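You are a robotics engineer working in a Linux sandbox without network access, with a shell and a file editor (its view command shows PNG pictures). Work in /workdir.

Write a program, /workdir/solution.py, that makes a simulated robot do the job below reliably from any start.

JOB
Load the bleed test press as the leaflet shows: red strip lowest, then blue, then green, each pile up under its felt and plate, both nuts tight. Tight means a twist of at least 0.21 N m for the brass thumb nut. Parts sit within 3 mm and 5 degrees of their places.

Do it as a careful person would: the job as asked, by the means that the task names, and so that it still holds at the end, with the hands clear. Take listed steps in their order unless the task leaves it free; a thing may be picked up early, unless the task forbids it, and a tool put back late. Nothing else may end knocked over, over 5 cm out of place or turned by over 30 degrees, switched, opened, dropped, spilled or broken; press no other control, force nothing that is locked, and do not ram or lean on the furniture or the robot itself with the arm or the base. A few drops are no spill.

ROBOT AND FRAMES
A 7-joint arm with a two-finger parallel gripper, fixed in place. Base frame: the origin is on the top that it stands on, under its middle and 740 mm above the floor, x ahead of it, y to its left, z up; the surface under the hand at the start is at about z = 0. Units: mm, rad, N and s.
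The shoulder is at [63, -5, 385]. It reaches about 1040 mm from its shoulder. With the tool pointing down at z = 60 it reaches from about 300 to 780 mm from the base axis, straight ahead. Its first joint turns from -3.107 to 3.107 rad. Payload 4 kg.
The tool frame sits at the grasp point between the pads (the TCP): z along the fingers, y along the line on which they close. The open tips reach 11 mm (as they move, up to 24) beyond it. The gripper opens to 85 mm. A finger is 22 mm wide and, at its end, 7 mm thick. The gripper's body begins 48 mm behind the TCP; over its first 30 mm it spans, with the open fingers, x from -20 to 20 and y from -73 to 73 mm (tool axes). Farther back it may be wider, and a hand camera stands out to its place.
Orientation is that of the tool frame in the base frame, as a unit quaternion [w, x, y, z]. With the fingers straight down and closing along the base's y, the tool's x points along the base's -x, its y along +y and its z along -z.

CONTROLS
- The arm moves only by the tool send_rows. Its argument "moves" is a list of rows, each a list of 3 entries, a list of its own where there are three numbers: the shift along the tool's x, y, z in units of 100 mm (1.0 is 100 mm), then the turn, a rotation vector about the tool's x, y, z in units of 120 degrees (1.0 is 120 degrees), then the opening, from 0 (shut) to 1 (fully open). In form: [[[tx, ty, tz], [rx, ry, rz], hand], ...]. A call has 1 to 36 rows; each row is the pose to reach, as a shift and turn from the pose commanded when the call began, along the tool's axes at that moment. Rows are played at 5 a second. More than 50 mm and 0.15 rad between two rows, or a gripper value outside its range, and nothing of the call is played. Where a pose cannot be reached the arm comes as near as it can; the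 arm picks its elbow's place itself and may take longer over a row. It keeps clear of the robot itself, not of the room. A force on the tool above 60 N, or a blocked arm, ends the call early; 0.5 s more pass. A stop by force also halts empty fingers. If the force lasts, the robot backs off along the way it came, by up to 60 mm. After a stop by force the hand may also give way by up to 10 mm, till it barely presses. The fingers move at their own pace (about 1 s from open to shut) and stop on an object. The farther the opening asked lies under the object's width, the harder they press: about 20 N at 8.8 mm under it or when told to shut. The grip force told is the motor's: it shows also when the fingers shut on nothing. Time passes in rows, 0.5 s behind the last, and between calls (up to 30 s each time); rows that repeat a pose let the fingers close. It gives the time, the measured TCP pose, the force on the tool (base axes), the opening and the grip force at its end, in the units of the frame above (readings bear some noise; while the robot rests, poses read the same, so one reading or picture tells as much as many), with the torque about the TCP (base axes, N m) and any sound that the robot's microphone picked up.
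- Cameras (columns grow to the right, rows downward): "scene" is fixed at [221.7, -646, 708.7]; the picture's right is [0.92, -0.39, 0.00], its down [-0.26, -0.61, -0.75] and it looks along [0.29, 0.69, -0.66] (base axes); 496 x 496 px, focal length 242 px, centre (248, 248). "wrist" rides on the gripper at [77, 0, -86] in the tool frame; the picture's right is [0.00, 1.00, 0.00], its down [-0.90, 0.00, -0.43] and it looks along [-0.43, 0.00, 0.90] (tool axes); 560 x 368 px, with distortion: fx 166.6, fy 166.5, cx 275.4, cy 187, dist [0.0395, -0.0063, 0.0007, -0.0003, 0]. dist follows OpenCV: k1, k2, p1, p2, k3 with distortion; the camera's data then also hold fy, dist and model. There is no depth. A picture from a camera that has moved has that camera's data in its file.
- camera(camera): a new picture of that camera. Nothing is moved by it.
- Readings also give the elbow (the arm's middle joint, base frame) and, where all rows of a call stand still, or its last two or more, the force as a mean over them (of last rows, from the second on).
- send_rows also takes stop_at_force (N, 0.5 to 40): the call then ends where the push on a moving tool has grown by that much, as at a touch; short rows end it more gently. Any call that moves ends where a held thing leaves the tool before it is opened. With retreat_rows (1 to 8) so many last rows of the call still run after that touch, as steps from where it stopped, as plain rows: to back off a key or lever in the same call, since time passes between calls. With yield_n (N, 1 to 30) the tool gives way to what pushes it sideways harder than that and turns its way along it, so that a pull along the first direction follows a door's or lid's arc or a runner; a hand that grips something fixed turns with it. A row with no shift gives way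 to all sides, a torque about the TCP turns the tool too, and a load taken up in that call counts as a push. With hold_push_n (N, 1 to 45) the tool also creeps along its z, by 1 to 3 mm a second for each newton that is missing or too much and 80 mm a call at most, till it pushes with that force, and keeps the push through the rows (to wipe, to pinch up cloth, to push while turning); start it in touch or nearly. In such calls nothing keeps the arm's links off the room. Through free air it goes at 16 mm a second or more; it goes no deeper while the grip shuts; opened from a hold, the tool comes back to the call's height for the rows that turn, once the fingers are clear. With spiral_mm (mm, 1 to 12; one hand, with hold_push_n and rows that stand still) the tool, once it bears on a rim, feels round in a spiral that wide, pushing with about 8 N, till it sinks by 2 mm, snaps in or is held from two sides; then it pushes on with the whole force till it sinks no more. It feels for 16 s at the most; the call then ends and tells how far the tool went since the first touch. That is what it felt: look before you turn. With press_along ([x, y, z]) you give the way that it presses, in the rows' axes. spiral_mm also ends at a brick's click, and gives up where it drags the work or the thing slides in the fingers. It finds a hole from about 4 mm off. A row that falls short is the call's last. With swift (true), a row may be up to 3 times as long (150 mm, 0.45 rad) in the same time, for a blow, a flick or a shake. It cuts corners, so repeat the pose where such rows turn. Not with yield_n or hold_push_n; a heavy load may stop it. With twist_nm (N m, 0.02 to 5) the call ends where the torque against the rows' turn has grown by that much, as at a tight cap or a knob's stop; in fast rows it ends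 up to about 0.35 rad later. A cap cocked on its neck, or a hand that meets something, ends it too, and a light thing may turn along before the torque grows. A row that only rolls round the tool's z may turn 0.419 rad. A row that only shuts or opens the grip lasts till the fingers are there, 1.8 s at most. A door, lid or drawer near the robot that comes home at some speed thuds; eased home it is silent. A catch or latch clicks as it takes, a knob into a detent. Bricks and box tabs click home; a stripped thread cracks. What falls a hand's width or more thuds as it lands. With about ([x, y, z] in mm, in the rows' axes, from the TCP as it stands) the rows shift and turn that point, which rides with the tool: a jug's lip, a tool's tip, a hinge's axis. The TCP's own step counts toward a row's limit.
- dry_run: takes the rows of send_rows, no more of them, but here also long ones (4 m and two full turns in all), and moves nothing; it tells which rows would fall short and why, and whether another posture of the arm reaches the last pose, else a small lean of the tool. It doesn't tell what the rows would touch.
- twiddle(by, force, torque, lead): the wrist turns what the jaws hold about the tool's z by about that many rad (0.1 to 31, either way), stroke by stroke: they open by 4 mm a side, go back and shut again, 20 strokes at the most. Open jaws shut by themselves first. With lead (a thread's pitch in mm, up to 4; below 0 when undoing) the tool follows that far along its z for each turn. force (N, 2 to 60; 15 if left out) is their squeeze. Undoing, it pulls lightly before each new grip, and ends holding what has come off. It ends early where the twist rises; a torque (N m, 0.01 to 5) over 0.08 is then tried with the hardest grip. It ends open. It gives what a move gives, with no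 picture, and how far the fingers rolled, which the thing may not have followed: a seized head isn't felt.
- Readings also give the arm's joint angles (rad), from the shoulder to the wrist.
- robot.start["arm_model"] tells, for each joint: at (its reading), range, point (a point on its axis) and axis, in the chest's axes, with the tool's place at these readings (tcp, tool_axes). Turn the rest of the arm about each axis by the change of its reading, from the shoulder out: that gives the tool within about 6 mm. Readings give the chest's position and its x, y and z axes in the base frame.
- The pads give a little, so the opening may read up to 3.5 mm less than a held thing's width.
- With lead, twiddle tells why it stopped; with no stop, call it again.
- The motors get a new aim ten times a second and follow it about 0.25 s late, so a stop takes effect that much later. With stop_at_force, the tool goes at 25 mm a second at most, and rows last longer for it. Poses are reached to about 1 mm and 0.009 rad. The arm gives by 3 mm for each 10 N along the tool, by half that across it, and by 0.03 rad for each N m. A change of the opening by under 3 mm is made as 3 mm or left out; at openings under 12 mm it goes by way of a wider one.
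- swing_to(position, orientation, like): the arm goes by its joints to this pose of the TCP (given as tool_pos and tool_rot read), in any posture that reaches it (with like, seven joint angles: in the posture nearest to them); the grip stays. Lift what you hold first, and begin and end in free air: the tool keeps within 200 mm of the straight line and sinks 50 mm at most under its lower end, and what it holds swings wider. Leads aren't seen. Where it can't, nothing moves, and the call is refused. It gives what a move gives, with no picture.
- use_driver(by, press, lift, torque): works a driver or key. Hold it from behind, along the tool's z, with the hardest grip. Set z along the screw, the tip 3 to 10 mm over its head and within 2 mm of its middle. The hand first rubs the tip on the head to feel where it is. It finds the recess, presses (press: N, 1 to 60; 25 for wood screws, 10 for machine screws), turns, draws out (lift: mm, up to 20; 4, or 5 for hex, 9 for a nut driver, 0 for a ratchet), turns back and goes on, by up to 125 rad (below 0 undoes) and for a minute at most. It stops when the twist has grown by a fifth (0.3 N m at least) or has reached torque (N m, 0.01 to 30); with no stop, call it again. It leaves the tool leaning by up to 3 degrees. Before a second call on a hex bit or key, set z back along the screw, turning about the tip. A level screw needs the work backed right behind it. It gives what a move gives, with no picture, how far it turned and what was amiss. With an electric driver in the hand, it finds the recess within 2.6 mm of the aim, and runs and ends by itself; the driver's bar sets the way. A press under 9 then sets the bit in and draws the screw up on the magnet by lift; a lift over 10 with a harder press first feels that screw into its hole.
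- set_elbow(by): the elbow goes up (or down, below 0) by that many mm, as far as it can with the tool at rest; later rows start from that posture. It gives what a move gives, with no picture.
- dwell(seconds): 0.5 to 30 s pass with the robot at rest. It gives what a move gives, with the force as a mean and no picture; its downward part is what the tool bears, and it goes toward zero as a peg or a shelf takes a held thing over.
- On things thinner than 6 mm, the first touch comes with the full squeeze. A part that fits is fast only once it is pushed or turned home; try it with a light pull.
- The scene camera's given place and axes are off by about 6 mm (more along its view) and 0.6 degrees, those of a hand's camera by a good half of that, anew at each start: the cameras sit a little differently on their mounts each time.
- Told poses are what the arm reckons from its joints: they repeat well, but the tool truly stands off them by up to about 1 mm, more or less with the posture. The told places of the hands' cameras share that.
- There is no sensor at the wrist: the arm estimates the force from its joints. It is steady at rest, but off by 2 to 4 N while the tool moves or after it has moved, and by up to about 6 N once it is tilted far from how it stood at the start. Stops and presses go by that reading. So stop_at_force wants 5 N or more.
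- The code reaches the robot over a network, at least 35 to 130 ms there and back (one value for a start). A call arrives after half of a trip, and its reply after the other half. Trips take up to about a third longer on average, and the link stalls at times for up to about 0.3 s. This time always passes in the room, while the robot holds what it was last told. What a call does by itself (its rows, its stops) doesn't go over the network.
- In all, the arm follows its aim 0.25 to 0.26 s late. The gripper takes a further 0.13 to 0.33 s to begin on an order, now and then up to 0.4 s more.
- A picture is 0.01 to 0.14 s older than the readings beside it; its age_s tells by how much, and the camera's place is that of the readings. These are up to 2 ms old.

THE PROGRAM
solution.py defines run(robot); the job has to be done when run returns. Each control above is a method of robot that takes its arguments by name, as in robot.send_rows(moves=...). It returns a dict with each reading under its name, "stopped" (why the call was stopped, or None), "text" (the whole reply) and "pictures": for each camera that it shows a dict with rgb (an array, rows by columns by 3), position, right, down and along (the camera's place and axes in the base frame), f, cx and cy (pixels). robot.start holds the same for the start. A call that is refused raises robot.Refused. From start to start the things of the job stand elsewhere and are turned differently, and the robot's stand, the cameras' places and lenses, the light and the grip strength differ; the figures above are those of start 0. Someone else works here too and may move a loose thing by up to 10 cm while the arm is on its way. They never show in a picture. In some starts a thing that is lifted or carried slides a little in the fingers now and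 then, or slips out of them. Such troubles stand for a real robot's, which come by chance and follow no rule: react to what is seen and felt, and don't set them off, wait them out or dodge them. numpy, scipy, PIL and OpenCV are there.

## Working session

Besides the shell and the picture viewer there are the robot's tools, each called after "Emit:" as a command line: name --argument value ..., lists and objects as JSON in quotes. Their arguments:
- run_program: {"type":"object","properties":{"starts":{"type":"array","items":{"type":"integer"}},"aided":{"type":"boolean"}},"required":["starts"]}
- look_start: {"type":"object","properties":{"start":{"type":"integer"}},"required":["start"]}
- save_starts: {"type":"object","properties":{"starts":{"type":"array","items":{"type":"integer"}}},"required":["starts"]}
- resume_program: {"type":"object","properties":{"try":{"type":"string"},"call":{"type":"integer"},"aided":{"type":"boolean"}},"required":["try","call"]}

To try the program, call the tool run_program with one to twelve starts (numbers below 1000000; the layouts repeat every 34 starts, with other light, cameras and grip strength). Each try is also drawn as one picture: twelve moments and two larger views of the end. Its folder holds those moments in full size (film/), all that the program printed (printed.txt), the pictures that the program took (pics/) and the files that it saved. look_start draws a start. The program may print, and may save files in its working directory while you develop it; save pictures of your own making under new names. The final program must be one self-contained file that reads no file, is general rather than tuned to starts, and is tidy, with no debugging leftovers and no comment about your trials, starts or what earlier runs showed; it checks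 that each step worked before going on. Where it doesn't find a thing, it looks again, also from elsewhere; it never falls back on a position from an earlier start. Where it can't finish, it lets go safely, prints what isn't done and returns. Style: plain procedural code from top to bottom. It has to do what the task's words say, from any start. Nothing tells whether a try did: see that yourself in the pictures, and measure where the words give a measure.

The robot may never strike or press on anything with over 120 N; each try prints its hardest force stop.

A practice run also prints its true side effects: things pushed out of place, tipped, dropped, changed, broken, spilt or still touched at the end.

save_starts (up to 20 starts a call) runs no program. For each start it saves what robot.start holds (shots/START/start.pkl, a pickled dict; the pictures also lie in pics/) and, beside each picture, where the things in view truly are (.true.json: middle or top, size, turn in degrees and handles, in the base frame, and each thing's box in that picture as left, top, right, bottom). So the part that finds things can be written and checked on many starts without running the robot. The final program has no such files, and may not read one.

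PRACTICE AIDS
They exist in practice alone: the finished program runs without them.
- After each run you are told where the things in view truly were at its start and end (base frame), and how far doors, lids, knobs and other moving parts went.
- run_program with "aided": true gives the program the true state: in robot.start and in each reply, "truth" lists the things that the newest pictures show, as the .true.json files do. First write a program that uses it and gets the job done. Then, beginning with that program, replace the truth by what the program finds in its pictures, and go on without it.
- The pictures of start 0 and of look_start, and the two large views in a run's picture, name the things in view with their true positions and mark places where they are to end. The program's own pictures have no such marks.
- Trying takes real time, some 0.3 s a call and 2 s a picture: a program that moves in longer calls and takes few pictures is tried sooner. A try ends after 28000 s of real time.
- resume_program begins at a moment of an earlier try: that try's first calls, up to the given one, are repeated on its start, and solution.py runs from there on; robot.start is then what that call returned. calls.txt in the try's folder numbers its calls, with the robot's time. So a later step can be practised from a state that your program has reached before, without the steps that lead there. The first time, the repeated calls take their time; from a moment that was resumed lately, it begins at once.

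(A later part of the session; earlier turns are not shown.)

View /workdir/pics/a.png

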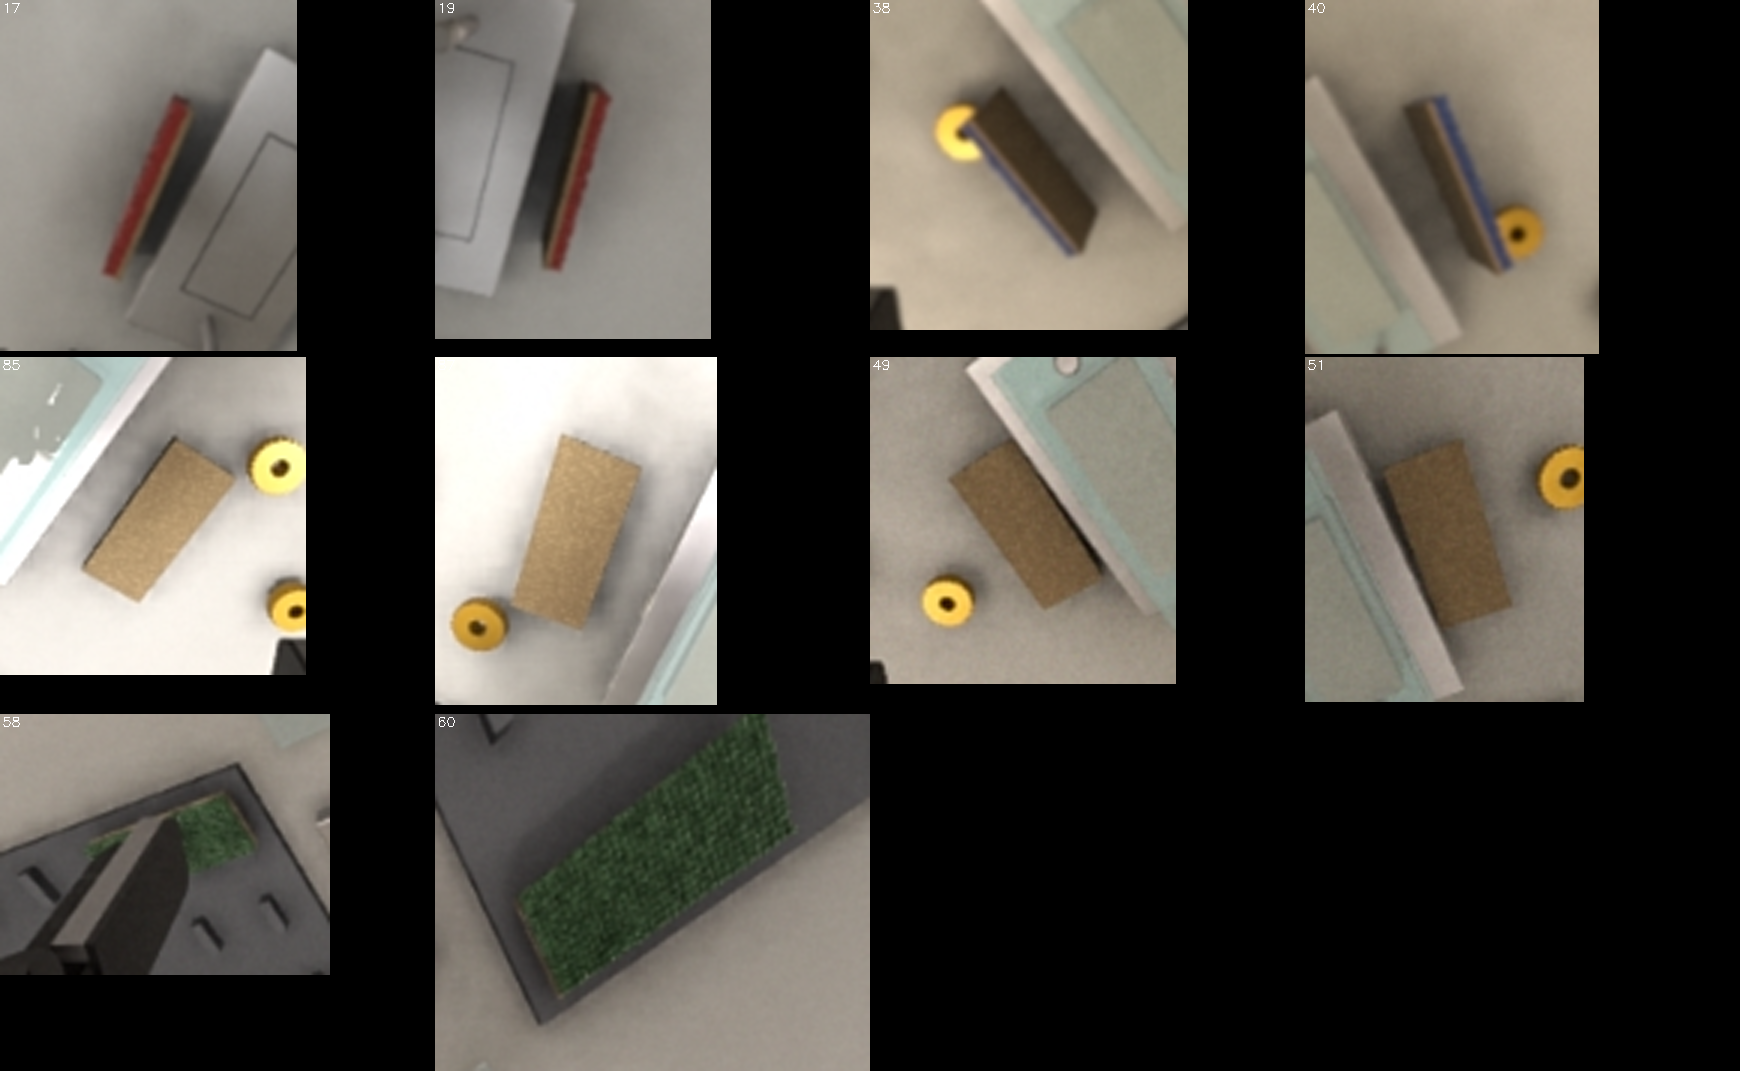

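```bash
cd /workdir && ls && cat build.sh && wc -l src/*.py && cat src/a_head.py src/b_arm.py src/c_move.py
```

```text
build.sh
d0.npy
dev.py
devlib.py
drops.py
e1.py
e2.py
e3.py
eyes.pkl
hold.pkl
kin0.py
lay.py
m1.py
m2.py
mkres.py
mont.py
nuts.py
pics
rel.py
runs
shots
solution.py
src
src_v1
src_v2
src_v3
src_v4
src_v5
src_v6
start0
strayfits.pkl
strays.pkl
sv.py
t1.py
t10.py
t11.py
t12.py
t13.py
t14.py
t15.py
t16.py
t17.py
t18.py
t19.py
t2.py
t20.py
t21.py
t22.py
t23.py
t24.py
t25.py
t26.py
t27.py
t28.py
t29.py
t3.py
t30.py
t31.py
t32.py
t33.py
t34.py
t35.py
t36.py
t37.py
t38.py
t39.py
t4.py
t40.py
t41.py
t42.py
t43.py
t44.py
t45.py
t46.py
t47.py
t5.py
t6.py
t7.py
t8.py
t9.py
tab.py
tplan.py
tr.py
vis0.py
x1.py
x2.py
x3.py
x4.py
x5.py
#!/bin/bash
cd /workdir; if [ "$1" = final ]; then cat src/[a-y]_*.py > solution.py; else cat src/[a-z]_*.py > solution.py; fi; python3 -c "import ast;ast.parse(open('/workdir/solution.py').read())"; wc -l solution.py
  103 src/a_head.py
  162 src/b_arm.py
   93 src/c_move.py
  141 src/d_see.py
  191 src/d_tfit.py
  134 src/e_plan.py
  543 src/f_steps.py
   74 src/z_debug.py
 1441 total
"""Load the bleed test press: strip, felt and plate three times, then the bar, then both nuts.

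Lengths are in mm and angles in rad. A pose is a 4 x 4 matrix in the base frame. The frame of a
part lies in the middle of its underside, with x along its length and z up.
"""
from itertools import product
from types import SimpleNamespace as Record

import cv2
import numpy as np
from scipy.ndimage import gaussian_filter1d, map_coordinates
from scipy.optimize import least_squares
from scipy.spatial.transform import Rotation

BOARD, RAILS = 8, 17  # the heights of the boards, and of the rails on them that the flat parts lie on
# size: outer measures. width: what the jaws hold. tip: height of the finger tips over the underside.
# rest: height of the underside where the thing is laid out. holes: the x and z of each. rim: length, width
# and height of the top's edge as pictures show it. foot: height of the edge that they show at a near side.
STRIP = dict(size=(90, 40, 11), width=40, tip=-1.5, rest=RAILS, holes=(), rim=(88, 38.5, 10.3), foot=0.5)
KINDS = {
    "red strip": Record(**STRIP),
    "blue strip": Record(**STRIP),
    "green strip": Record(**STRIP),
    "felt": Record(size=(90, 40, 4), width=40, tip=-4, rest=RAILS, holes=(), rim=(90, 39.5, 4), foot=1.5),
    "plate": Record(size=(140, 56, 5), width=56, tip=-6.5, rest=RAILS, holes=((-58, 2), (58, 2)), rim=(140, 55.4, 5), foot=0),
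    "bar": Record(size=(144, 44, 10), width=14, tip=11.5, rest=0, holes=((-58, 10), (58, 10)), rim=(144, 43.6, 10), foot=0),
    "nut": Record(size=(28, 28, 16), width=28, tip=3, rest=0, holes=((0, 16),), rim=(27.4, 27.4, 16), foot=7.5),
    "press": Record(size=(160, 85, 18), rest=0, rim=(158, 83.4, 18)),
}
STACK = ["red strip", "felt", "plate", "blue strip", "felt", "plate", "green strip", "felt", "plate", "bar"]
POST_X, POST_TOP, SHANK_TOP = 58.0, 110.0, 76.0  # the posts are a little thicker below their threads
THREAD, PITCH = 7.0, 1.25  # a nut drops on its post till it is THREAD over the bar
# The ways in which a nut comes to rest: the tilt of its axis in degrees, and how high the middle of its head then is.
NUT_RESTS = {0: 11.0, 41: 12.9, 90: 14.0, 180: 5.0}
# The cylinders that draw a nut seen from its head and from its collar: the radius, heights and shade of each.
NUT_FROM_HEAD = ((7, (0, 6), 0.7), (14, (6, 16), 0.7), (14, (16,), 1), (3.8, (16,), 0.2))
NUT_FROM_COLLAR = ((14, (6, 16), 0.7), (14, (6,), 1), (7, (0, 6), 0.5), (7, (0,), 1), (4.8, (0,), 0.2))
STROKE = 1.59  # the hand's roll in one stroke on a nut
# The twists (N m) that seat the nuts, tighten them and prove them, each with the most rounds that it is given.
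TWISTS = ((0.26, 12), (0.33, 1), (0.26, 10))
TRAVEL_Z, BESIDE = 132.0, 118.0  # how high a part is carried, and how far from the press it is looked at
LEAFLET_LEAN = np.radians(25)
# The lower drawings on the leaflet: the place of each along it and up it, its width and its height.
DRAWINGS = [(-161, 48, 50, 50), (-80, 45, 48, 44), (20, 52, 72, 64), (141, 50, 110, 60)] + [(79 * k, 131, 52, 40) for k in range(-2, 3)]
PRESS_MARK = (94.6, 44.2, 18)  # the rectangle drawn on the press
FINGER = (9.8, -9.5, 42.3, 50.4, 9.4)  # an open finger's front, rear, inner and outer side and tip
DEGREES = np.array([1, 1, 1] + [np.pi / 180] * 3)

job = Record()


# ---------------------------------------------------------------- poses

def shift(x=0.0, y=0.0, z=0.0):
    pose = np.eye(4)
    pose[:3, 3] = x, y, z
    return pose


def turn(x=0.0, y=0.0, z=0.0):
    pose = np.eye(4)
    pose[:3, :3] = Rotation.from_rotvec([x, y, z]).as_matrix()
    return pose


def nudge(sixes):
    """The pose for a shift and a turn vector, or the poses for rows of them."""
    poses = np.zeros(np.shape(sixes)[:-1] + (4, 4))
    poses[..., :3, :3] = Rotation.from_rotvec(sixes[..., 3:]).as_matrix()
    poses[..., :3, 3], poses[..., 3, 3] = sixes[..., :3], 1
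    return poses


def six_of(pose):
    return np.r_[pose[:3, 3], Rotation.from_matrix(pose[:3, :3]).as_rotvec()]


def carry(pose, points):
    return points @ np.swapaxes(pose[..., :3, :3], -1, -2) + pose[..., None, :3, 3]


def yaw_of(pose):
    return np.arctan2(pose[..., 1, 0], pose[..., 0, 0])


def wrap(angle, period=2 * np.pi):
    return (angle + period / 2) % period - period / 2


def apart(a, b):
    return np.hypot(*(a[:2, 3] - b[:2, 3]))


def distance(a, b):
    return np.linalg.norm(a[:3, 3] - b[:3, 3])


inv = np.linalg.inv
DOWN = turn(x=np.pi)
HALF_TURN = turn(z=np.pi)
NO_LOAD = np.zeros((0, 4))


# ---------------------------------------------------------------- the arm and the room

def read_arm_model(start):
    model = start["arm_model"]
    chest = shift(*start["chest position"])
    chest[:3, :3] = np.transpose(start["chest axes"])
    tool = shift(*model["tcp"])
    tool[:3, :3] = Rotation.from_matrix(np.transpose(model["tool_axes"])).as_matrix()
    axes = np.array(model["axis"]) @ chest[:3, :3].T
    return Record(at=np.array(model["at"]), limits=np.array(model["range"]), tool=chest @ tool,
                  points=carry(chest, np.array(model["point"])), axes=axes / np.linalg.norm(axes, axis=1)[:, None])


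def forward(joints):
    """Tool poses, joint points and joint axes for rows of joint angles."""
    arm = job.arm
    pose = np.tile(np.eye(4), (len(joints), 1, 1))
    points, axes = [], []
    for point, axis, angle in zip(arm.points, arm.axes, (joints - arm.at).T):
        points.append(pose[:, :3, :3] @ point + pose[:, :3, 3])
        axes.append(pose[:, :3, :3] @ axis)
        link = np.tile(np.eye(4), (len(joints), 1, 1))
        link[:, :3, :3] = Rotation.from_rotvec(angle[:, None] * axis).as_matrix()
        link[:, :3, 3] = point - link[:, :3, :3] @ point
        pose = pose @ link
    return pose @ arm.tool, np.stack(points, 1), np.stack(axes, 1)


def inverse(poses, joints=None):
    """Joint angles for tool poses, and which are safely in reach.

    They follow on from the given angles; with none given, the elbow is up and the wrist untwisted.
    """
    low, high = (job.arm.limits + np.outer([0.1, 0.1, 0.1, 0.0, 0.1, 0.1, 0.2], [1, -1])).T
    low[3], high[3] = 0.3, high[3] - 0.05
    pull, steps = np.zeros(7), 10
    if joints is None:
        wrist = poses[:, :3, 3] - 310 * poses[:, :3, 2] - job.arm.points[0]
        joints = np.tile([0.0, 0.6, 0.0, 1.7, 0.0, 0.7, 0.0], (len(poses), 1))
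        joints[:, 0] = np.arctan2(wrist[:, 1], wrist[:, 0])
        joints[:, 6] = wrap(yaw_of(poses) - joints[:, 0])
        pull[[2, 4]], steps = (0.5, 0.15), 22
    for step in range(steps):
        joints = np.clip(joints, low, high)
        tool, points, axes = forward(joints)
        error = np.c_[(poses[:, :3, 3] - tool[:, :3, 3]) / 300,
                      Rotation.from_matrix(poses[:, :3, :3] @ np.swapaxes(tool[:, :3, :3], 1, 2)).as_rotvec()]
        gain = np.concatenate([np.cross(axes, tool[:, None, :3, 3] - points) / 300, axes], 2)
        drift = -pull * joints * (step < 14)
        error -= np.einsum("nij,ni->nj", gain, drift)
        damped = np.swapaxes(gain, 1, 2) @ gain + 0.003 * np.eye(6)
        change = drift + (gain @ np.linalg.solve(damped, error[..., None]))[..., 0]
        joints = joints + np.clip(change, -0.4, 0.4)
    return joints, np.linalg.norm(error, axis=1) < 0.003


def tip_reach(opening):
    """How far the finger tips stand out beyond the TCP."""
    return np.interp(opening, [0, 12.5, 28.5, 40.6, 56.6, 68.2, 85], [24.1, 24.4, 23.8, 22.5, 19.7, 16.8, 10.9])


def hand_balls(opening):
    """The hand as balls (x, y, z, radius) in the tool frame."""
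    tip, half = tip_reach(opening), opening / 2
    side = [(x, half + 3.5, tip - back, 4) for x in (-7, 0, 7) for back in (4, 13, 22, 31)]
    side += [(0, half + 14, tip - 48, 16), (0, half + 25, tip - 55, 14), (0, half / 2 + 43, -55, 16),
             (0, 57, -70, 17), (0, 20, -68, 20), (-46, 10, -100, 20), (58, 25, -175, 25)]
    middle = [(0, 0, -68, 20), (84, 0, -101, 24), (55, 0, -115, 20), (0, 0, -112, 41), (0, 0, -155, 47),
              (0, 0, -205, 47), (0, 0, -255, 47)]
    return np.vstack([side, np.array(side) * [1, -1, 1, 1], middle])


def load_balls(kind, grasp):
    """A held part as balls in the tool frame."""
    length, width, _ = KINDS[kind].size
    rim = [(x * (length / 2 - 3), y * (width / 2 - 3), 3) for x in np.linspace(-1, 1, 9) for y in (-1, 0, 1)]
    return np.c_[carry(inv(grasp), np.array(rim)), np.ones(len(rim))]


def block(pose, length, width, low, high):
    return pose @ shift(z=(low + high) / 2), np.array([length, width, high - low]) / 2


def fixed_blocks():
    """The robot's stand and the leaflet."""
    blocks = [block(shift(20, 46), 206, 348, 68, 102), block(shift(60), 90, 90, 100, 430),
              block(shift(-47, 167), 60, 60, 100, 1500)]
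    blocks += [block(turn(z=k * np.pi / 6), 212, 58, 0, 70) for k in range(6)]
    if job.leaflet is not None:
        blocks.append(block(job.leaflet @ turn(x=-LEAFLET_LEAN) @ shift(y=60), 460, 130, 0, 305))
    return blocks


def post_blocks():
    return [block(job.press @ shift(x), 9, 9, 0, POST_TOP) for x in (-POST_X, POST_X)]


def press_blocks():
    """The press with what lies in it."""
    if job.press is None:
        return []
    nuts = [block(job.press @ shift(x), 28, 28, 0, POST_TOP + 2) for x in job.nutted]
    rib = [block(job.press, 58, 14, 0, job.level + 16)] if job.stacked == len(STACK) else []
    return [block(job.press, 160, 85, 0, 12), block(job.press, 144, 56, 0, job.level - 19)] + post_blocks() + nuts + rib


def part_block(kind, pose, margin=0.0):
    length, width, height = KINDS[kind].size
    return block(pose, length + 2 * margin, width + 2 * margin, 0, height + 16 * (kind == "bar"))


def bed_blocks(part):
    """The piece of board and the two rails under a part that is laid out on them."""
    length, width, _ = KINDS[part.kind].size
    rails = [block(part.pose @ shift(side * 0.275 * length), 7, 0.7 * width, -RAILS, 0) for side in (-1, 1)]
    return rails + [block(part.pose, min(length + 16, 130), width + 20, -RAILS, BOARD - RAILS)]


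def loose_blocks(part):
    """The other parts that still lie about, and those of the boards, the rails and the press that stand higher than this one lies."""
    beds = [(pose, half) for pose, half in job.beds + [block(job.press, 166, 91, 0, 18)] if pose[2, 3] + half[2] > part.pose[2, 3] + 3]
    return beds + [part_block(other.kind, other.pose) for other in job.parts if other is not part]


def gaps(centres, radii, blocks):
    """For each row of balls, the least distance to the blocks."""
    least = np.full(len(centres), np.inf)
    for pose, half in blocks:
        out = np.abs(carry(inv(pose), centres)) - half
        distance = np.linalg.norm(np.maximum(out, 0), axis=-1) + np.minimum(out.max(-1), 0)
        least = np.minimum(least, (distance - radii).min(-1))
    return least


def clearance(joints, balls, blocks):
    """For each posture, the least distance of the arm, the hand and its load from the room."""
    tool, points, _ = forward(joints)
    links = [points[:, a] + part * (points[:, b] - points[:, a])
             for a, b, parts in ((1, 3, (0.4, 0.6, 0.8)), (3, 5, (0, 0.25, 0.5, 0.75, 1))) for part in parts]
    return np.minimum(gaps(np.stack(links, 1), 48, blocks), gaps(carry(tool, balls[:, :3]), balls[:, 3], blocks))


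def rate_paths(paths, *pairs):
    """A cost for each path of tool poses (infinite where it can't be taken) and the posture at its start.

    Each pair gives balls in the tool frame and the blocks of which they have to keep clear.
    """
    paths = np.array(paths)
    first, able = inverse(paths[:, 0])
    joints, least, strain = first, np.full(len(paths), np.inf), np.zeros(len(paths))
    for k in range(paths.shape[1]):
        following, reached = inverse(paths[:, k], joints)
        able &= reached
        between = np.linspace(joints, following, 4)[1:, able].reshape(-1, 7)
        for balls, blocks in pairs if able.any() else ():
            least[able] = np.minimum(least[able], clearance(between, balls, blocks).reshape(3, -1).min(0))
        joints = following
        strain = np.maximum(strain, np.abs(joints[:, [2, 4, 6]]) ** 2 @ [3.0, 1.0, 1.0]
                            + 40 * np.maximum(0.6 - joints[:, 3], 0) + 60 * np.maximum(joints[:, 3] - 2.4, 0))
    return np.where(able & (least > 1.5), strain + 1.5 * np.maximum(12 - least, 0), np.inf), first


# ---------------------------------------------------------------- moving

def note(reply):
    """Keep the readings of a reply; tell whether its call ran to the end."""
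    job.tool = shift(*reply["tool_pos"])
    job.tool[:3, :3] = Rotation.from_quat(np.roll(reply["tool_rot"], -1)).as_matrix()
    job.joints = np.array(reply["joint angles"])
    job.opening = reply["opening"]
    return not reply["stopped"]


def play(sixes, **options):
    rows = [[list(six[:3] / 100), list(six[3:] / np.radians(120)), job.jaws / 85] for six in sixes]
    return note(job.robot.send_rows(moves=rows, **options))


def set_jaws(opening):
    job.jaws = min(opening, 85)
    play(np.zeros((3, 6)))


def move(*poses, step=30, **options):
    """Go in straight lines through tool poses; tell whether the last was reached."""
    sixes = [np.zeros(6)]
    for pose in poses:
        six = six_of(inv(job.tool) @ pose)
        change = six - sixes[-1]
        count = max(np.linalg.norm(change[:3]) / step, np.linalg.norm(change[3:]) / 0.1, 1)
        sixes += list(np.linspace(sixes[-1], six, int(np.ceil(count)) + 1)[1:])
    if len(sixes) > 37:
        return move(*poses, step=1.3 * step, **options)
    return play(sixes[1:], **options) and distance(job.tool, poses[-1]) < 5


def feel_to(pose, step, force):
    """Go gently down to a tool pose; tell whether it was reached. A touch counts when it comes twice at one place."""
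    left, opening = np.inf, job.opening
    for extra in (0, 3, 3, 3):
        if extra:
            move(shift(z=2) @ job.tool)
        if move(pose, step=step, stop_at_force=force + extra):
            return True
        before, left = left, distance(job.tool, pose)
        if left > before - 1.2 or job.opening < opening - 3:
            break
    return False


def settle(pose, within=0.3):
    """Work off what the arm has fallen short of a pose."""
    for _ in range(4):
        error = six_of(inv(job.tool) @ pose)
        if apart(job.tool, pose) + 30 * np.linalg.norm(error[3:]) < within + 0.1 and abs(error[2]) < 0.7:
            return
        move(pose)


def rise(height=TRAVEL_Z + 25):
    if job.tool[2, 3] < height:
        move(shift(z=height - job.tool[2, 3]) @ job.tool)


def travel(pose, joints=None, load=NO_LOAD):
    """Swing through free air to a tool pose, by way of a higher one where the direct swing comes too near to something."""
    balls = np.vstack([hand_balls(job.opening), load])
    blocks = fixed_blocks() + press_blocks() + [block(shift(), 4000, 4000, 0, 70)]
    if joints is None:
        (joints,), (able,) = inverse(pose[None])
        if not able or clearance(joints[None], balls, blocks)[0] < 5:
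            return False
    halfway = (job.joints + joints) / 2
    vias = np.repeat(forward(halfway[None])[0], 6, 0)
    middle = (job.tool[:3, 3] + pose[:3, 3]) / 2
    inward = [*(job.centre[:2] - middle[:2]), 0]
    vias[:, :3, 3] = [middle + np.multiply(part, inward) + [0, 0, up] for up in (20, 90, 180) for part in (0, 0.6)]
    routes = [[]] + [[(via, posture)] for via, posture, able in zip(vias, *inverse(vias, np.tile(halfway, (6, 1)))) if able]
    enough = min(20, clearance(np.array([job.joints, joints]), balls, blocks).min() - 2)

    def room(route):
        postures = np.array([job.joints] + [posture for _, posture in route] + [joints])
        return min(enough, clearance(np.linspace(postures[:-1], postures[1:], 24).reshape(-1, 7), balls, blocks).min())

    for target, posture in max(routes, key=room) + [(pose, joints)]:
        quaternion = np.roll(Rotation.from_matrix(target[:3, :3]).as_quat(), 1)
        try:
            done = note(job.robot.swing_to(position=list(target[:3, 3]), orientation=list(quaternion), like=list(posture)))
        except job.robot.Refused:
            done = move(target)
        if not done:
            return False
    return distance(job.tool, pose) < 8
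```

```bash
cd /workdir && cat src/d_see.py src/d_tfit.py
```

```text
# ---------------------------------------------------------------- pictures

def seat_of(picture):
    pose = shift(*picture["position"])
    pose[:3, :3] = Rotation.from_matrix(np.c_[picture["right"], picture["down"], picture["along"]]).as_matrix()
    return pose


def as_view(picture, on_hand):
    """A picture with its camera, its colours scaled to the table's. The hand's camera goes by the tool's pose."""
    rgb = picture["rgb"][..., :3].astype(np.float32)
    light = rgb.sum(-1)
    rgb /= np.median(rgb[light >= np.median(light)], axis=0)
    return Record(rgb=rgb, on_hand=on_hand, pose=job.tool if on_hand else seat_of(picture),
                  opening=job.opening if on_hand else None, centre=np.array([picture["cx"], picture["cy"]]),
                  focal=np.array([picture["f"], picture.get("fy", picture["f"])]), dist=picture.get("dist", np.zeros(5)))


def look(camera="wrist"):
    return as_view(job.robot.camera(camera=camera)["pictures"][camera], camera == "wrist")


def camera_pose(view):
    return view.pose @ job.eye if view.on_hand else view.pose


def project(view, points):
    local = carry(inv(camera_pose(view)), points)
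    x, y = np.moveaxis(np.clip(local[..., :2] / np.maximum(local[..., 2:], 1e-3), -2.5, 2.5), -1, 0)
    k1, k2, p1, p2, k3 = view.dist
    r2 = x * x + y * y
    gain = 1 + r2 * (k1 + r2 * (k2 + r2 * k3))
    bent = [x * gain + 2 * p1 * x * y + p2 * (r2 + 2 * x * x), y * gain + p1 * (r2 + 2 * y * y) + 2 * p2 * x * y]
    return np.stack(bent, -1) * view.focal + view.centre


def in_sight(view, points, blocks=()):
    """Which points the picture shows, with neither the fingers nor the blocks in front."""
    pixels = project(view, points)
    seen = np.all((pixels > 4) & (pixels < np.array(view.rgb.shape[1::-1]) - 5), -1)
    if view.opening is not None:
        tip, half = tip_reach(view.opening), min(view.opening / 2, 28)
        front, left, right, palm = project(view, carry(view.pose, np.array(
            [(14, 0, tip), (-11, 1 - half, tip), (-11, half - 1, tip), (20, 0, -56)])))
        across, down = np.moveaxis(pixels, -1, 0)
        seen &= (down < front[1]) | (down < palm[1]) & (across > left[0]) & (across < right[0])
    for pose, half in blocks:
        start = carry(inv(pose), camera_pose(view)[None, :3, 3])
        way = carry(inv(pose), points) - start + 1e-9
        one, other = (-half - start) / way, (half - start) / way
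        seen &= np.maximum(np.minimum(one, other).max(-1), 0) > np.minimum(np.maximum(one, other).min(-1), 1)
    return seen


def sample(image, pixels):
    pixels = pixels.astype(np.float32)
    return cv2.remap(image, pixels[..., 0], pixels[..., 1], cv2.INTER_LINEAR, borderMode=cv2.BORDER_REPLICATE)


def ramp(value, low, high):
    return np.clip((value - low) / (high - low), 0, 1)


def likeness(kind, rgb):
    """How well colours suit a kind of thing, from 0 to 1."""
    light = rgb.mean(-1)
    red, green, blue = np.moveaxis(rgb / (3 * light[..., None] + 0.1), -1, 0)
    if kind == "red strip":
        return ramp(red - np.maximum(green, blue), 0.04, 0.14)
    if kind == "green strip":
        return ramp(green - np.maximum(red, blue), 0.015, 0.06)
    if kind in ("blue strip", "bar"):
        return ramp(blue - np.maximum(red, green), 0.04, 0.09)
    if kind == "nut":
        return ramp(np.minimum(red, green) - blue, 0.04, 0.11)
    if kind == "plate":
        return ramp(green - red, 0.012, 0.026) * ramp(blue - green, 0.06, 0.04) * ramp(light, 0.4, 0.55)
    if kind == "fingers":
        return ramp(light, 0.8, 0.5)
    return ramp(light, 0.55, 0.8) * ramp(np.abs(green - red), 0.03, 0.018) * ramp(np.abs(blue - red), 0.08, 0.05)


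# ---------------------------------------------------------------- finding things roughly

def from_above(views, kind, centre, span, height, blocks):
    """Maps, in 2 mm cells of a level plane, of the likeness to a kind and of the direction of edges."""
    steps = np.arange(-span, span + 1, 2.0)
    points = np.stack(np.broadcast_arrays(centre[0] + steps, centre[1] + steps[:, None], height), -1)
    weight = 1e-3
    total = weight * np.reshape([likeness(kind, np.ones(3)), 0, 0], (3, 1, 1))  # what no view shows counts as bare table
    for view in views:
        rgb = sample(view.rgb, project(view, points))
        seen = in_sight(view, points[::3, ::3], blocks).astype(np.float32)
        seen = cv2.resize(seen, rgb.shape[:2]) / np.sum((points - camera_pose(view)[:3, 3]) ** 2, -1) * 1e6
        dx, dy = (cv2.Sobel(rgb, -1, *order) / 8 for order in ((1, 0), (0, 1)))
        xx, yy, xy = (cv2.GaussianBlur((a * b).sum(-1), (0, 0), 0.8) for a, b in ((dx, dx), (dy, dy), (dx, dy)))
        energy = xx + yy + 0.001
        total = total + seen * np.array([likeness(kind, rgb), (xx - yy) / energy, 2 * xy / energy])
        weight = weight + seen
    return points, (total / weight).astype(np.float32)


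def match(maps, kind, yaw):
    """How well a thing at this yaw suits each cell.

    That asks for its colour inside, edges on its outline and, unless it is as pale as the table, another colour around.
    """
    length, width = KINDS[kind].rim[:2]
    steps = np.arange(-(length // 4 + 12), length // 4 + 13) * 2.0
    u = np.abs(steps * np.cos(yaw) + steps[:, None] * np.sin(yaw))
    v = np.abs(steps[:, None] * np.cos(yaw) - steps * np.sin(yaw))
    out = np.hypot(u, v) - length / 2 if kind == "nut" else np.maximum(u - length / 2, v - width / 2)
    inside, around = out < -1, (out > 1) & (out < 8)
    colour = inside / inside.sum() - around / around.sum() * (kind not in ("press", "felt"))
    colour = cv2.filter2D(maps[0], -1, colour)
    if kind == "nut":
        return colour
    outline = 0
    for a, b, _ in [KINDS[kind].rim] + [PRESS_MARK] * (kind == "press"):
        outline = outline + 1.5 * ramp(np.abs(u - a / 2), 3, 0) * (v < b / 2) - ramp(np.abs(v - b / 2), 3, 0) * (u < a / 2)
    edges = cv2.filter2D(np.cos(2 * yaw) * maps[1] + np.sin(2 * yaw) * maps[2], -1, outline / np.abs(outline).sum())
    return {"press": edges * (0.5 + 0.5 * colour), "felt": edges * colour}.get(kind, colour * (0.6 + 0.4 * edges))


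def spot(views, kind, centre, span, underside, blocks=(), count=1):
    """The best places for a kind of thing around a centre, as (score, pose)."""
    length, width, height = KINDS[kind].size
    points, maps = from_above(views, kind, centre, span + length // 2 + 10, underside + height, blocks)
    yaws = [0.0] if kind == "nut" else np.radians(np.arange(0, 180, 4))
    scores = np.array([match(maps, kind, yaw) for yaw in yaws])
    best = np.where(np.linalg.norm(points[..., :2] - centre[:2], axis=-1) <= span, scores.max(0), -1)
    found = []
    for _ in range(count):
        cell = np.unravel_index(np.argmax(best), best.shape)
        pose = shift(*points[cell][:2], underside) @ turn(z=yaws[np.argmax(scores[:, cell[0], cell[1]])])
        found.append((best[cell], pose))
        local = np.abs(carry(inv(pose), points))
        best[(local[..., 0] < 0.9 * length) & (local[..., 1] < 0.9 * width)] = -1
    return found


# ---------------------------------------------------------------- measuring things closely
# An outline is a table of points and their directions; it runs clockwise round a thing, seen from above.

def line(start, end, count, margin=0.08):
    way = np.subtract(end, start)
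    return np.array([np.r_[start + part * way, way / np.linalg.norm(way)] for part in np.linspace(margin, 1 - margin, count)])


def rectangle(length, width, z):
    corners = [(x * length / 2, y * width / 2, z) for x, y in ((-1, 1), (1, 1), (1, -1), (-1, -1), (-1, 1))]
    return np.vstack([line(start, end, count) for start, end, count in zip(corners, corners[1:], (12, 8, 12, 8))])


def circle(x, z, radius, count, sense=1):
    angles = np.arange(count) * 2 * np.pi / count
    return np.array([(x + radius * c, radius * s, z, sense * s, -sense * c, 0) for c, s in zip(np.cos(angles), np.sin(angles))])


def finger_outline():
    """The edges of the fully open finger tips, in the tool frame."""
    front, rear, inner, outer, tip = FINGER
    corners = [(rear, inner, tip - 32), (rear, inner, tip), (front, inner, tip), (front, outer, tip), (front, outer, tip - 10)]
    one = np.vstack([line(start, end, count, 0.25) for start, end, count in zip(corners, corners[1:], (6, 5, 6, 3))])
    return np.vstack([one, one * [1, -1, 1, -1, 1, -1]])


def outline(kind, camera):
    """A thing's rim as seen from a point of its frame, and the holes or drawn lines within it."""
    if kind == "fingers":
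        return finger_outline(), []
    spec = KINDS[kind]
    if kind == "press":
        return rectangle(*spec.rim), [rectangle(*PRESS_MARK)] * (not job.stacked)
    rows, lower = (circle(0, z, length / 2, 24) if kind == "nut" else rectangle(length, width, z)
                   for length, width, z in (spec.rim, (*spec.size[:2], spec.foot)))
    facing = np.cross(rows[:, 3:], camera - rows[:, :3])[:, 2] > 0
    rows[facing] = lower[facing]
    return rows, [circle(x, z, 4.4, 10, -1) for x, z in spec.holes]


def edges_in(view, kind, pose, blocks):
    """The points of a thing's outline that a view shows, with their outward normals in the picture."""
    rim, within = outline(kind, (inv(pose) @ camera_pose(view))[:3, 3])
    rows = np.vstack([rim] + within)
    points = carry(pose, rows[:, :3])
    seen = in_sight(view, points, blocks)
    along = project(view, carry(pose, rows[:, :3] + 0.1 * rows[:, 3:])) - project(view, points)
    across = along[:, ::-1] * [1, -1] / (np.linalg.norm(along, axis=1)[:, None] + 1e-9)
    sides = np.round(np.arctan2(rows[:, 4], rows[:, 3]) / (np.pi / 2)) % 4
    return Record(view=view, kind=kind, points=rows[seen, :3], across=across[seen], sides=sides[seen],
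                  on_rim=(np.arange(len(rows)) < len(rim))[seen])


def seek_edges(edges, pose, reach):
    """Near each point of an outline, note the pixel of the clearest edge, best one at which the thing's colour ends."""
    pixels, across = project(edges.view, carry(pose, edges.points)), edges.across
    offsets = np.arange(-reach - 2.5, reach + 2.6, 0.25)
    normal = pixels[:, None] + offsets[:, None] * across[:, None]
    profile = np.mean([sample(edges.view.rgb, normal + k * (across[:, ::-1] * [1, -1])[:, None]) for k in (-1.5, -0.5, 0.5, 1.5)], 0)
    step = 4 * np.linalg.norm(gaussian_filter1d(profile, 2.4, axis=1, order=1), axis=-1)
    ridge = 16 * gaussian_filter1d(profile.mean(-1), 3, axis=1, order=2)
    strength = np.where(edges.on_rim[:, None] | (edges.kind != "press"), step, ridge)
    alike = likeness(edges.kind, profile)
    ending = np.maximum(alike[:, 2:-18] - alike[:, 18:-2], 0) * (edges.kind != "press")
    before, at, after = strength[:, 9:-11], strength[:, 10:-10], strength[:, 11:-9]
    peaks = (at >= before) & (at >= after) & (at > 0.012)
    best = np.arange(len(at)), np.argmax(peaks * at * (0.4 + ending), 1)
    between = 0.125 * (before - after)[best] / np.minimum((before - 2 * at + after)[best], -1e-9)
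    edges.found, edges.coloured = peaks[best], alike[:, :8].max(1) > 0.2
    edges.pixels = pixels + ((offsets[10:-10][best[1]] + between) * edges.found)[:, None] * across


def misfit(edges, pose):
    off = np.sum((project(edges.view, carry(pose, edges.points)) - edges.pixels) * edges.across, 1)
    return np.where(edges.found, off, 2.0)


def fit(views, kind, pose, slack, blocks=(), reaches=(3, 2, 1.5), fingers=None):
    """Fit a thing's outline to the edges in the views.

    slack is how far each of its three shifts and three turns (degrees) may be off. With a view of the fingers,
    the hand camera's seat is fitted as well. share is the part of the ends, or of the sides, that lies on edges;
    merit is less than that where a side lacks the thing's colour.
    """
    scale = np.r_[slack, np.array([4, 4, 6, 0.3, 0.3, 0.3]) * (fingers is not None)] * np.tile(DEGREES, 2)
    free, values, eye = scale > 0, np.zeros(12), job.eye
    for reach in reaches:
        outlines = [edges_in(view, kind, pose @ nudge(values[:6]), blocks) for view in views]
        outlines = [edges for edges in outlines if len(edges.points)]
        for edges in outlines:
            seek_edges(edges, pose @ nudge(values[:6]), reach)
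        if sum(edges.found.sum() for edges in outlines) < 8:
            return Record(pose=pose, share=0.0, merit=0.0)
        hand = [] if fingers is None else [edges_in(fingers, "fingers", np.eye(4), ())] * 4
        for edges in hand:
            seek_edges(edges, np.eye(4), reach)

        def errors(guess):
            values[free] = guess * scale[free]
            job.eye = eye @ nudge(values[6:])
            now = pose @ nudge(values[:6])
            return np.concatenate([misfit(edges, now) for edges in outlines] + [misfit(edges, np.eye(4)) for edges in hand])

        def cost(guess):
            error = errors(guess) / 0.55
            return np.r_[np.sign(error) * np.sqrt(np.log1p(error ** 2)), guess]

        error = errors(least_squares(cost, values[free] / scale[free]).x)
    sides, on_rim, coloured = (np.concatenate([getattr(edges, name) for edges in outlines]) for name in ("sides", "on_rim", "coloured"))
    close = np.abs(error[:len(sides)]) < 0.9
    share = min(close[sides % 2 == k].sum() / max(np.sum(sides % 2 == k), 4) for k in (0, 1))
    colour = min([1.0] + [1.5 * coloured[group].mean() for group in ((sides == k) & on_rim for k in range(4)) if group.sum() > 3])
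    return Record(pose=pose @ nudge(values[:6]), share=share, merit=share * colour)


def best_outline(views, kind, pose, spread, blocks=()):
    """Of many poses spread about a given one, close in on that whose outline lies best on the views' edges."""
    outlines = [edges for edges in (edges_in(view, kind, pose, blocks) for view in views) if len(edges.points)]
    if not outlines:
        return pose
    random = np.random.default_rng(0)
    sixes = random.normal(size=(3000, 6)) * spread * DEGREES
    for blur in (1.6, 1.4, 1.2, 1.0, 0.8, 0.8):
        poses, score = pose @ nudge(sixes), -1.2 * np.log1p(np.sum((sixes / (spread * DEGREES + 1e-9)) ** 2, 1) / 2)
        for edges in outlines:
            soft = cv2.GaussianBlur(edges.view.rgb, (0, 0), blur)
            alike = cv2.GaussianBlur(likeness(kind, edges.view.rgb), (0, 0), blur)
            pixels, step = project(edges.view, carry(poses, edges.points)), blur * edges.across
            slope = np.linalg.norm(sample(soft, pixels + step / 2) - sample(soft, pixels - step / 2), axis=-1)
            ending = sample(alike, pixels - step) - sample(alike, pixels + step)
            score = score + (slope / (slope + 0.04) + 0.8 * ending) @ (1.0 + 0.5 * (edges.sides % 2))
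        best = sixes[np.argsort(-score)[:25]]
        scatter = random.normal(size=(800, 25)) @ (best - best.mean(0)) / 8 + random.normal(size=(800, 6)) * spread * DEGREES * (blur - 0.7) / 3
        sixes = np.vstack([best, np.repeat(best, 32, 0) + scatter])
    return pose @ nudge(best[0])


def match_nut(view, pose):
    """How well the edges of a nut, drawn at a pose, match those in a view, and the pixel of its head's middle."""
    camera, middle = camera_pose(view), project(view, carry(pose, np.array([[0, 0, NUT_RESTS[0]]])))[0]
    zoom = 3 * distance(camera, pose) / view.focal[0]
    rgb = cv2.warpAffine(view.rgb, np.c_[zoom * np.eye(2), 80 - zoom * middle], (160, 160), flags=cv2.INTER_CUBIC)
    brass = likeness("nut", rgb) * np.sqrt(np.abs(rgb[..., 0]))
    drawing = np.zeros((116, 116), np.float32)
    for radius, heights, shade in NUT_FROM_HEAD if (inv(pose) @ camera)[2, 3] > NUT_RESTS[0] else NUT_FROM_COLLAR:
        pixels = project(view, carry(pose, np.vstack([circle(0, z, radius, 24)[:, :3] for z in heights])))
        cv2.fillConvexPoly(drawing, cv2.convexHull(np.int32(zoom * (pixels - middle) + 58.5)), shade)
    images = brass / (np.percentile(brass[50:110, 50:110], 80) + 0.01), cv2.GaussianBlur(drawing, (0, 0), 0.7 * zoom)
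    slopes = [(cv2.Sobel(image, -1, 1, 0) ** 2 + cv2.Sobel(image, -1, 0, 1) ** 2) * zoom ** 2 for image in images]
    scores = cv2.matchTemplate(*(np.float32(slope / (slope + 0.4)) for slope in slopes), cv2.TM_CCOEFF_NORMED)
    _, score, _, place = cv2.minMaxLoc(scores)
    return score, middle + np.subtract(place, 22) / zoom


def fit_nut(views, head):
    """The pose of a nut that stands, leans, or lies on its rim or head, with the middle of its head near a point."""
    ways = [(tilt, turn(z=yaw) @ turn(y=np.radians(tilt)) @ shift(z=-NUT_RESTS[0]))
            for tilt in NUT_RESTS for yaw in np.radians(range(0, 360 if tilt % 180 else 1, 10))]
    tilt, way = max(ways, key=lambda found: sum(match_nut(view, shift(*head) @ found[1])[0] for view in views))
    pixels = np.array([match_nut(view, shift(*head) @ way)[1] for view in views])
    x, y, z = least_squares(lambda point: np.ravel([project(view, point[None])[0] for view in views] - pixels), head, loss="cauchy").x
    return shift(x, y, z if z > NUT_RESTS[tilt] + 3 else NUT_RESTS[tilt]) @ way


def find_leaflet(views):
    """The foot of the leaflet: it leans back beside the press, in the plane that shows its drawings."""
    along, up = np.arange(-450, 451, 6.0), np.arange(6, 190, 6.0)[:, None]
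    sheet = np.stack(np.broadcast_arrays(along, 0, up), -1)
    lights = [cv2.GaussianBlur(np.minimum(view.rgb.mean(-1), 1.3), (0, 0), 1.2) for view in views]

    def contrast(light, seen):
        mean = cv2.GaussianBlur(light * seen, (0, 0), 4) / (cv2.GaussianBlur(seen, (0, 0), 4) + 1e-6)
        return np.float32(np.tanh(6 * (light - mean)) * seen)

    ink = np.any([(np.abs(along - x) < width / 2) & (np.abs(up - z) < height / 2) for x, z, width, height in DRAWINGS], 0)
    pattern = contrast(1.0 - 0.3 * ink, np.ones(ink.shape))[:, np.abs(along) < 210]

    def best_along(foot):
        points = carry(foot @ turn(x=-LEAFLET_LEAN), sheet)
        seen = np.array([in_sight(view, points) for view in views], float)
        light = np.sum(seen * [sample(light, project(view, points)) for view, light in zip(views, lights)], 0)
        scores = cv2.matchTemplate(contrast(light / (seen.sum(0) + 1e-6), seen.max(0)), pattern, cv2.TM_CCORR)[0]
        return scores.max(), foot @ shift(6 * (np.argmax(scores) - len(scores) // 2))

    feet = [job.press @ turn(z=side) @ shift(y=y) @ turn(z=np.radians(yaw))
            for side in (0, np.pi) for y in range(120, 321, 10) for yaw in range(-15, 16, 5)]
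    foot = max(map(best_along, feet), key=lambda found: found[0])[1]
    feet = [foot @ shift(y=y) @ turn(z=np.radians(yaw)) for y in range(-9, 10, 3) for yaw in range(-4, 5)]
    return max(map(best_along, feet), key=lambda found: found[0])[1]
```

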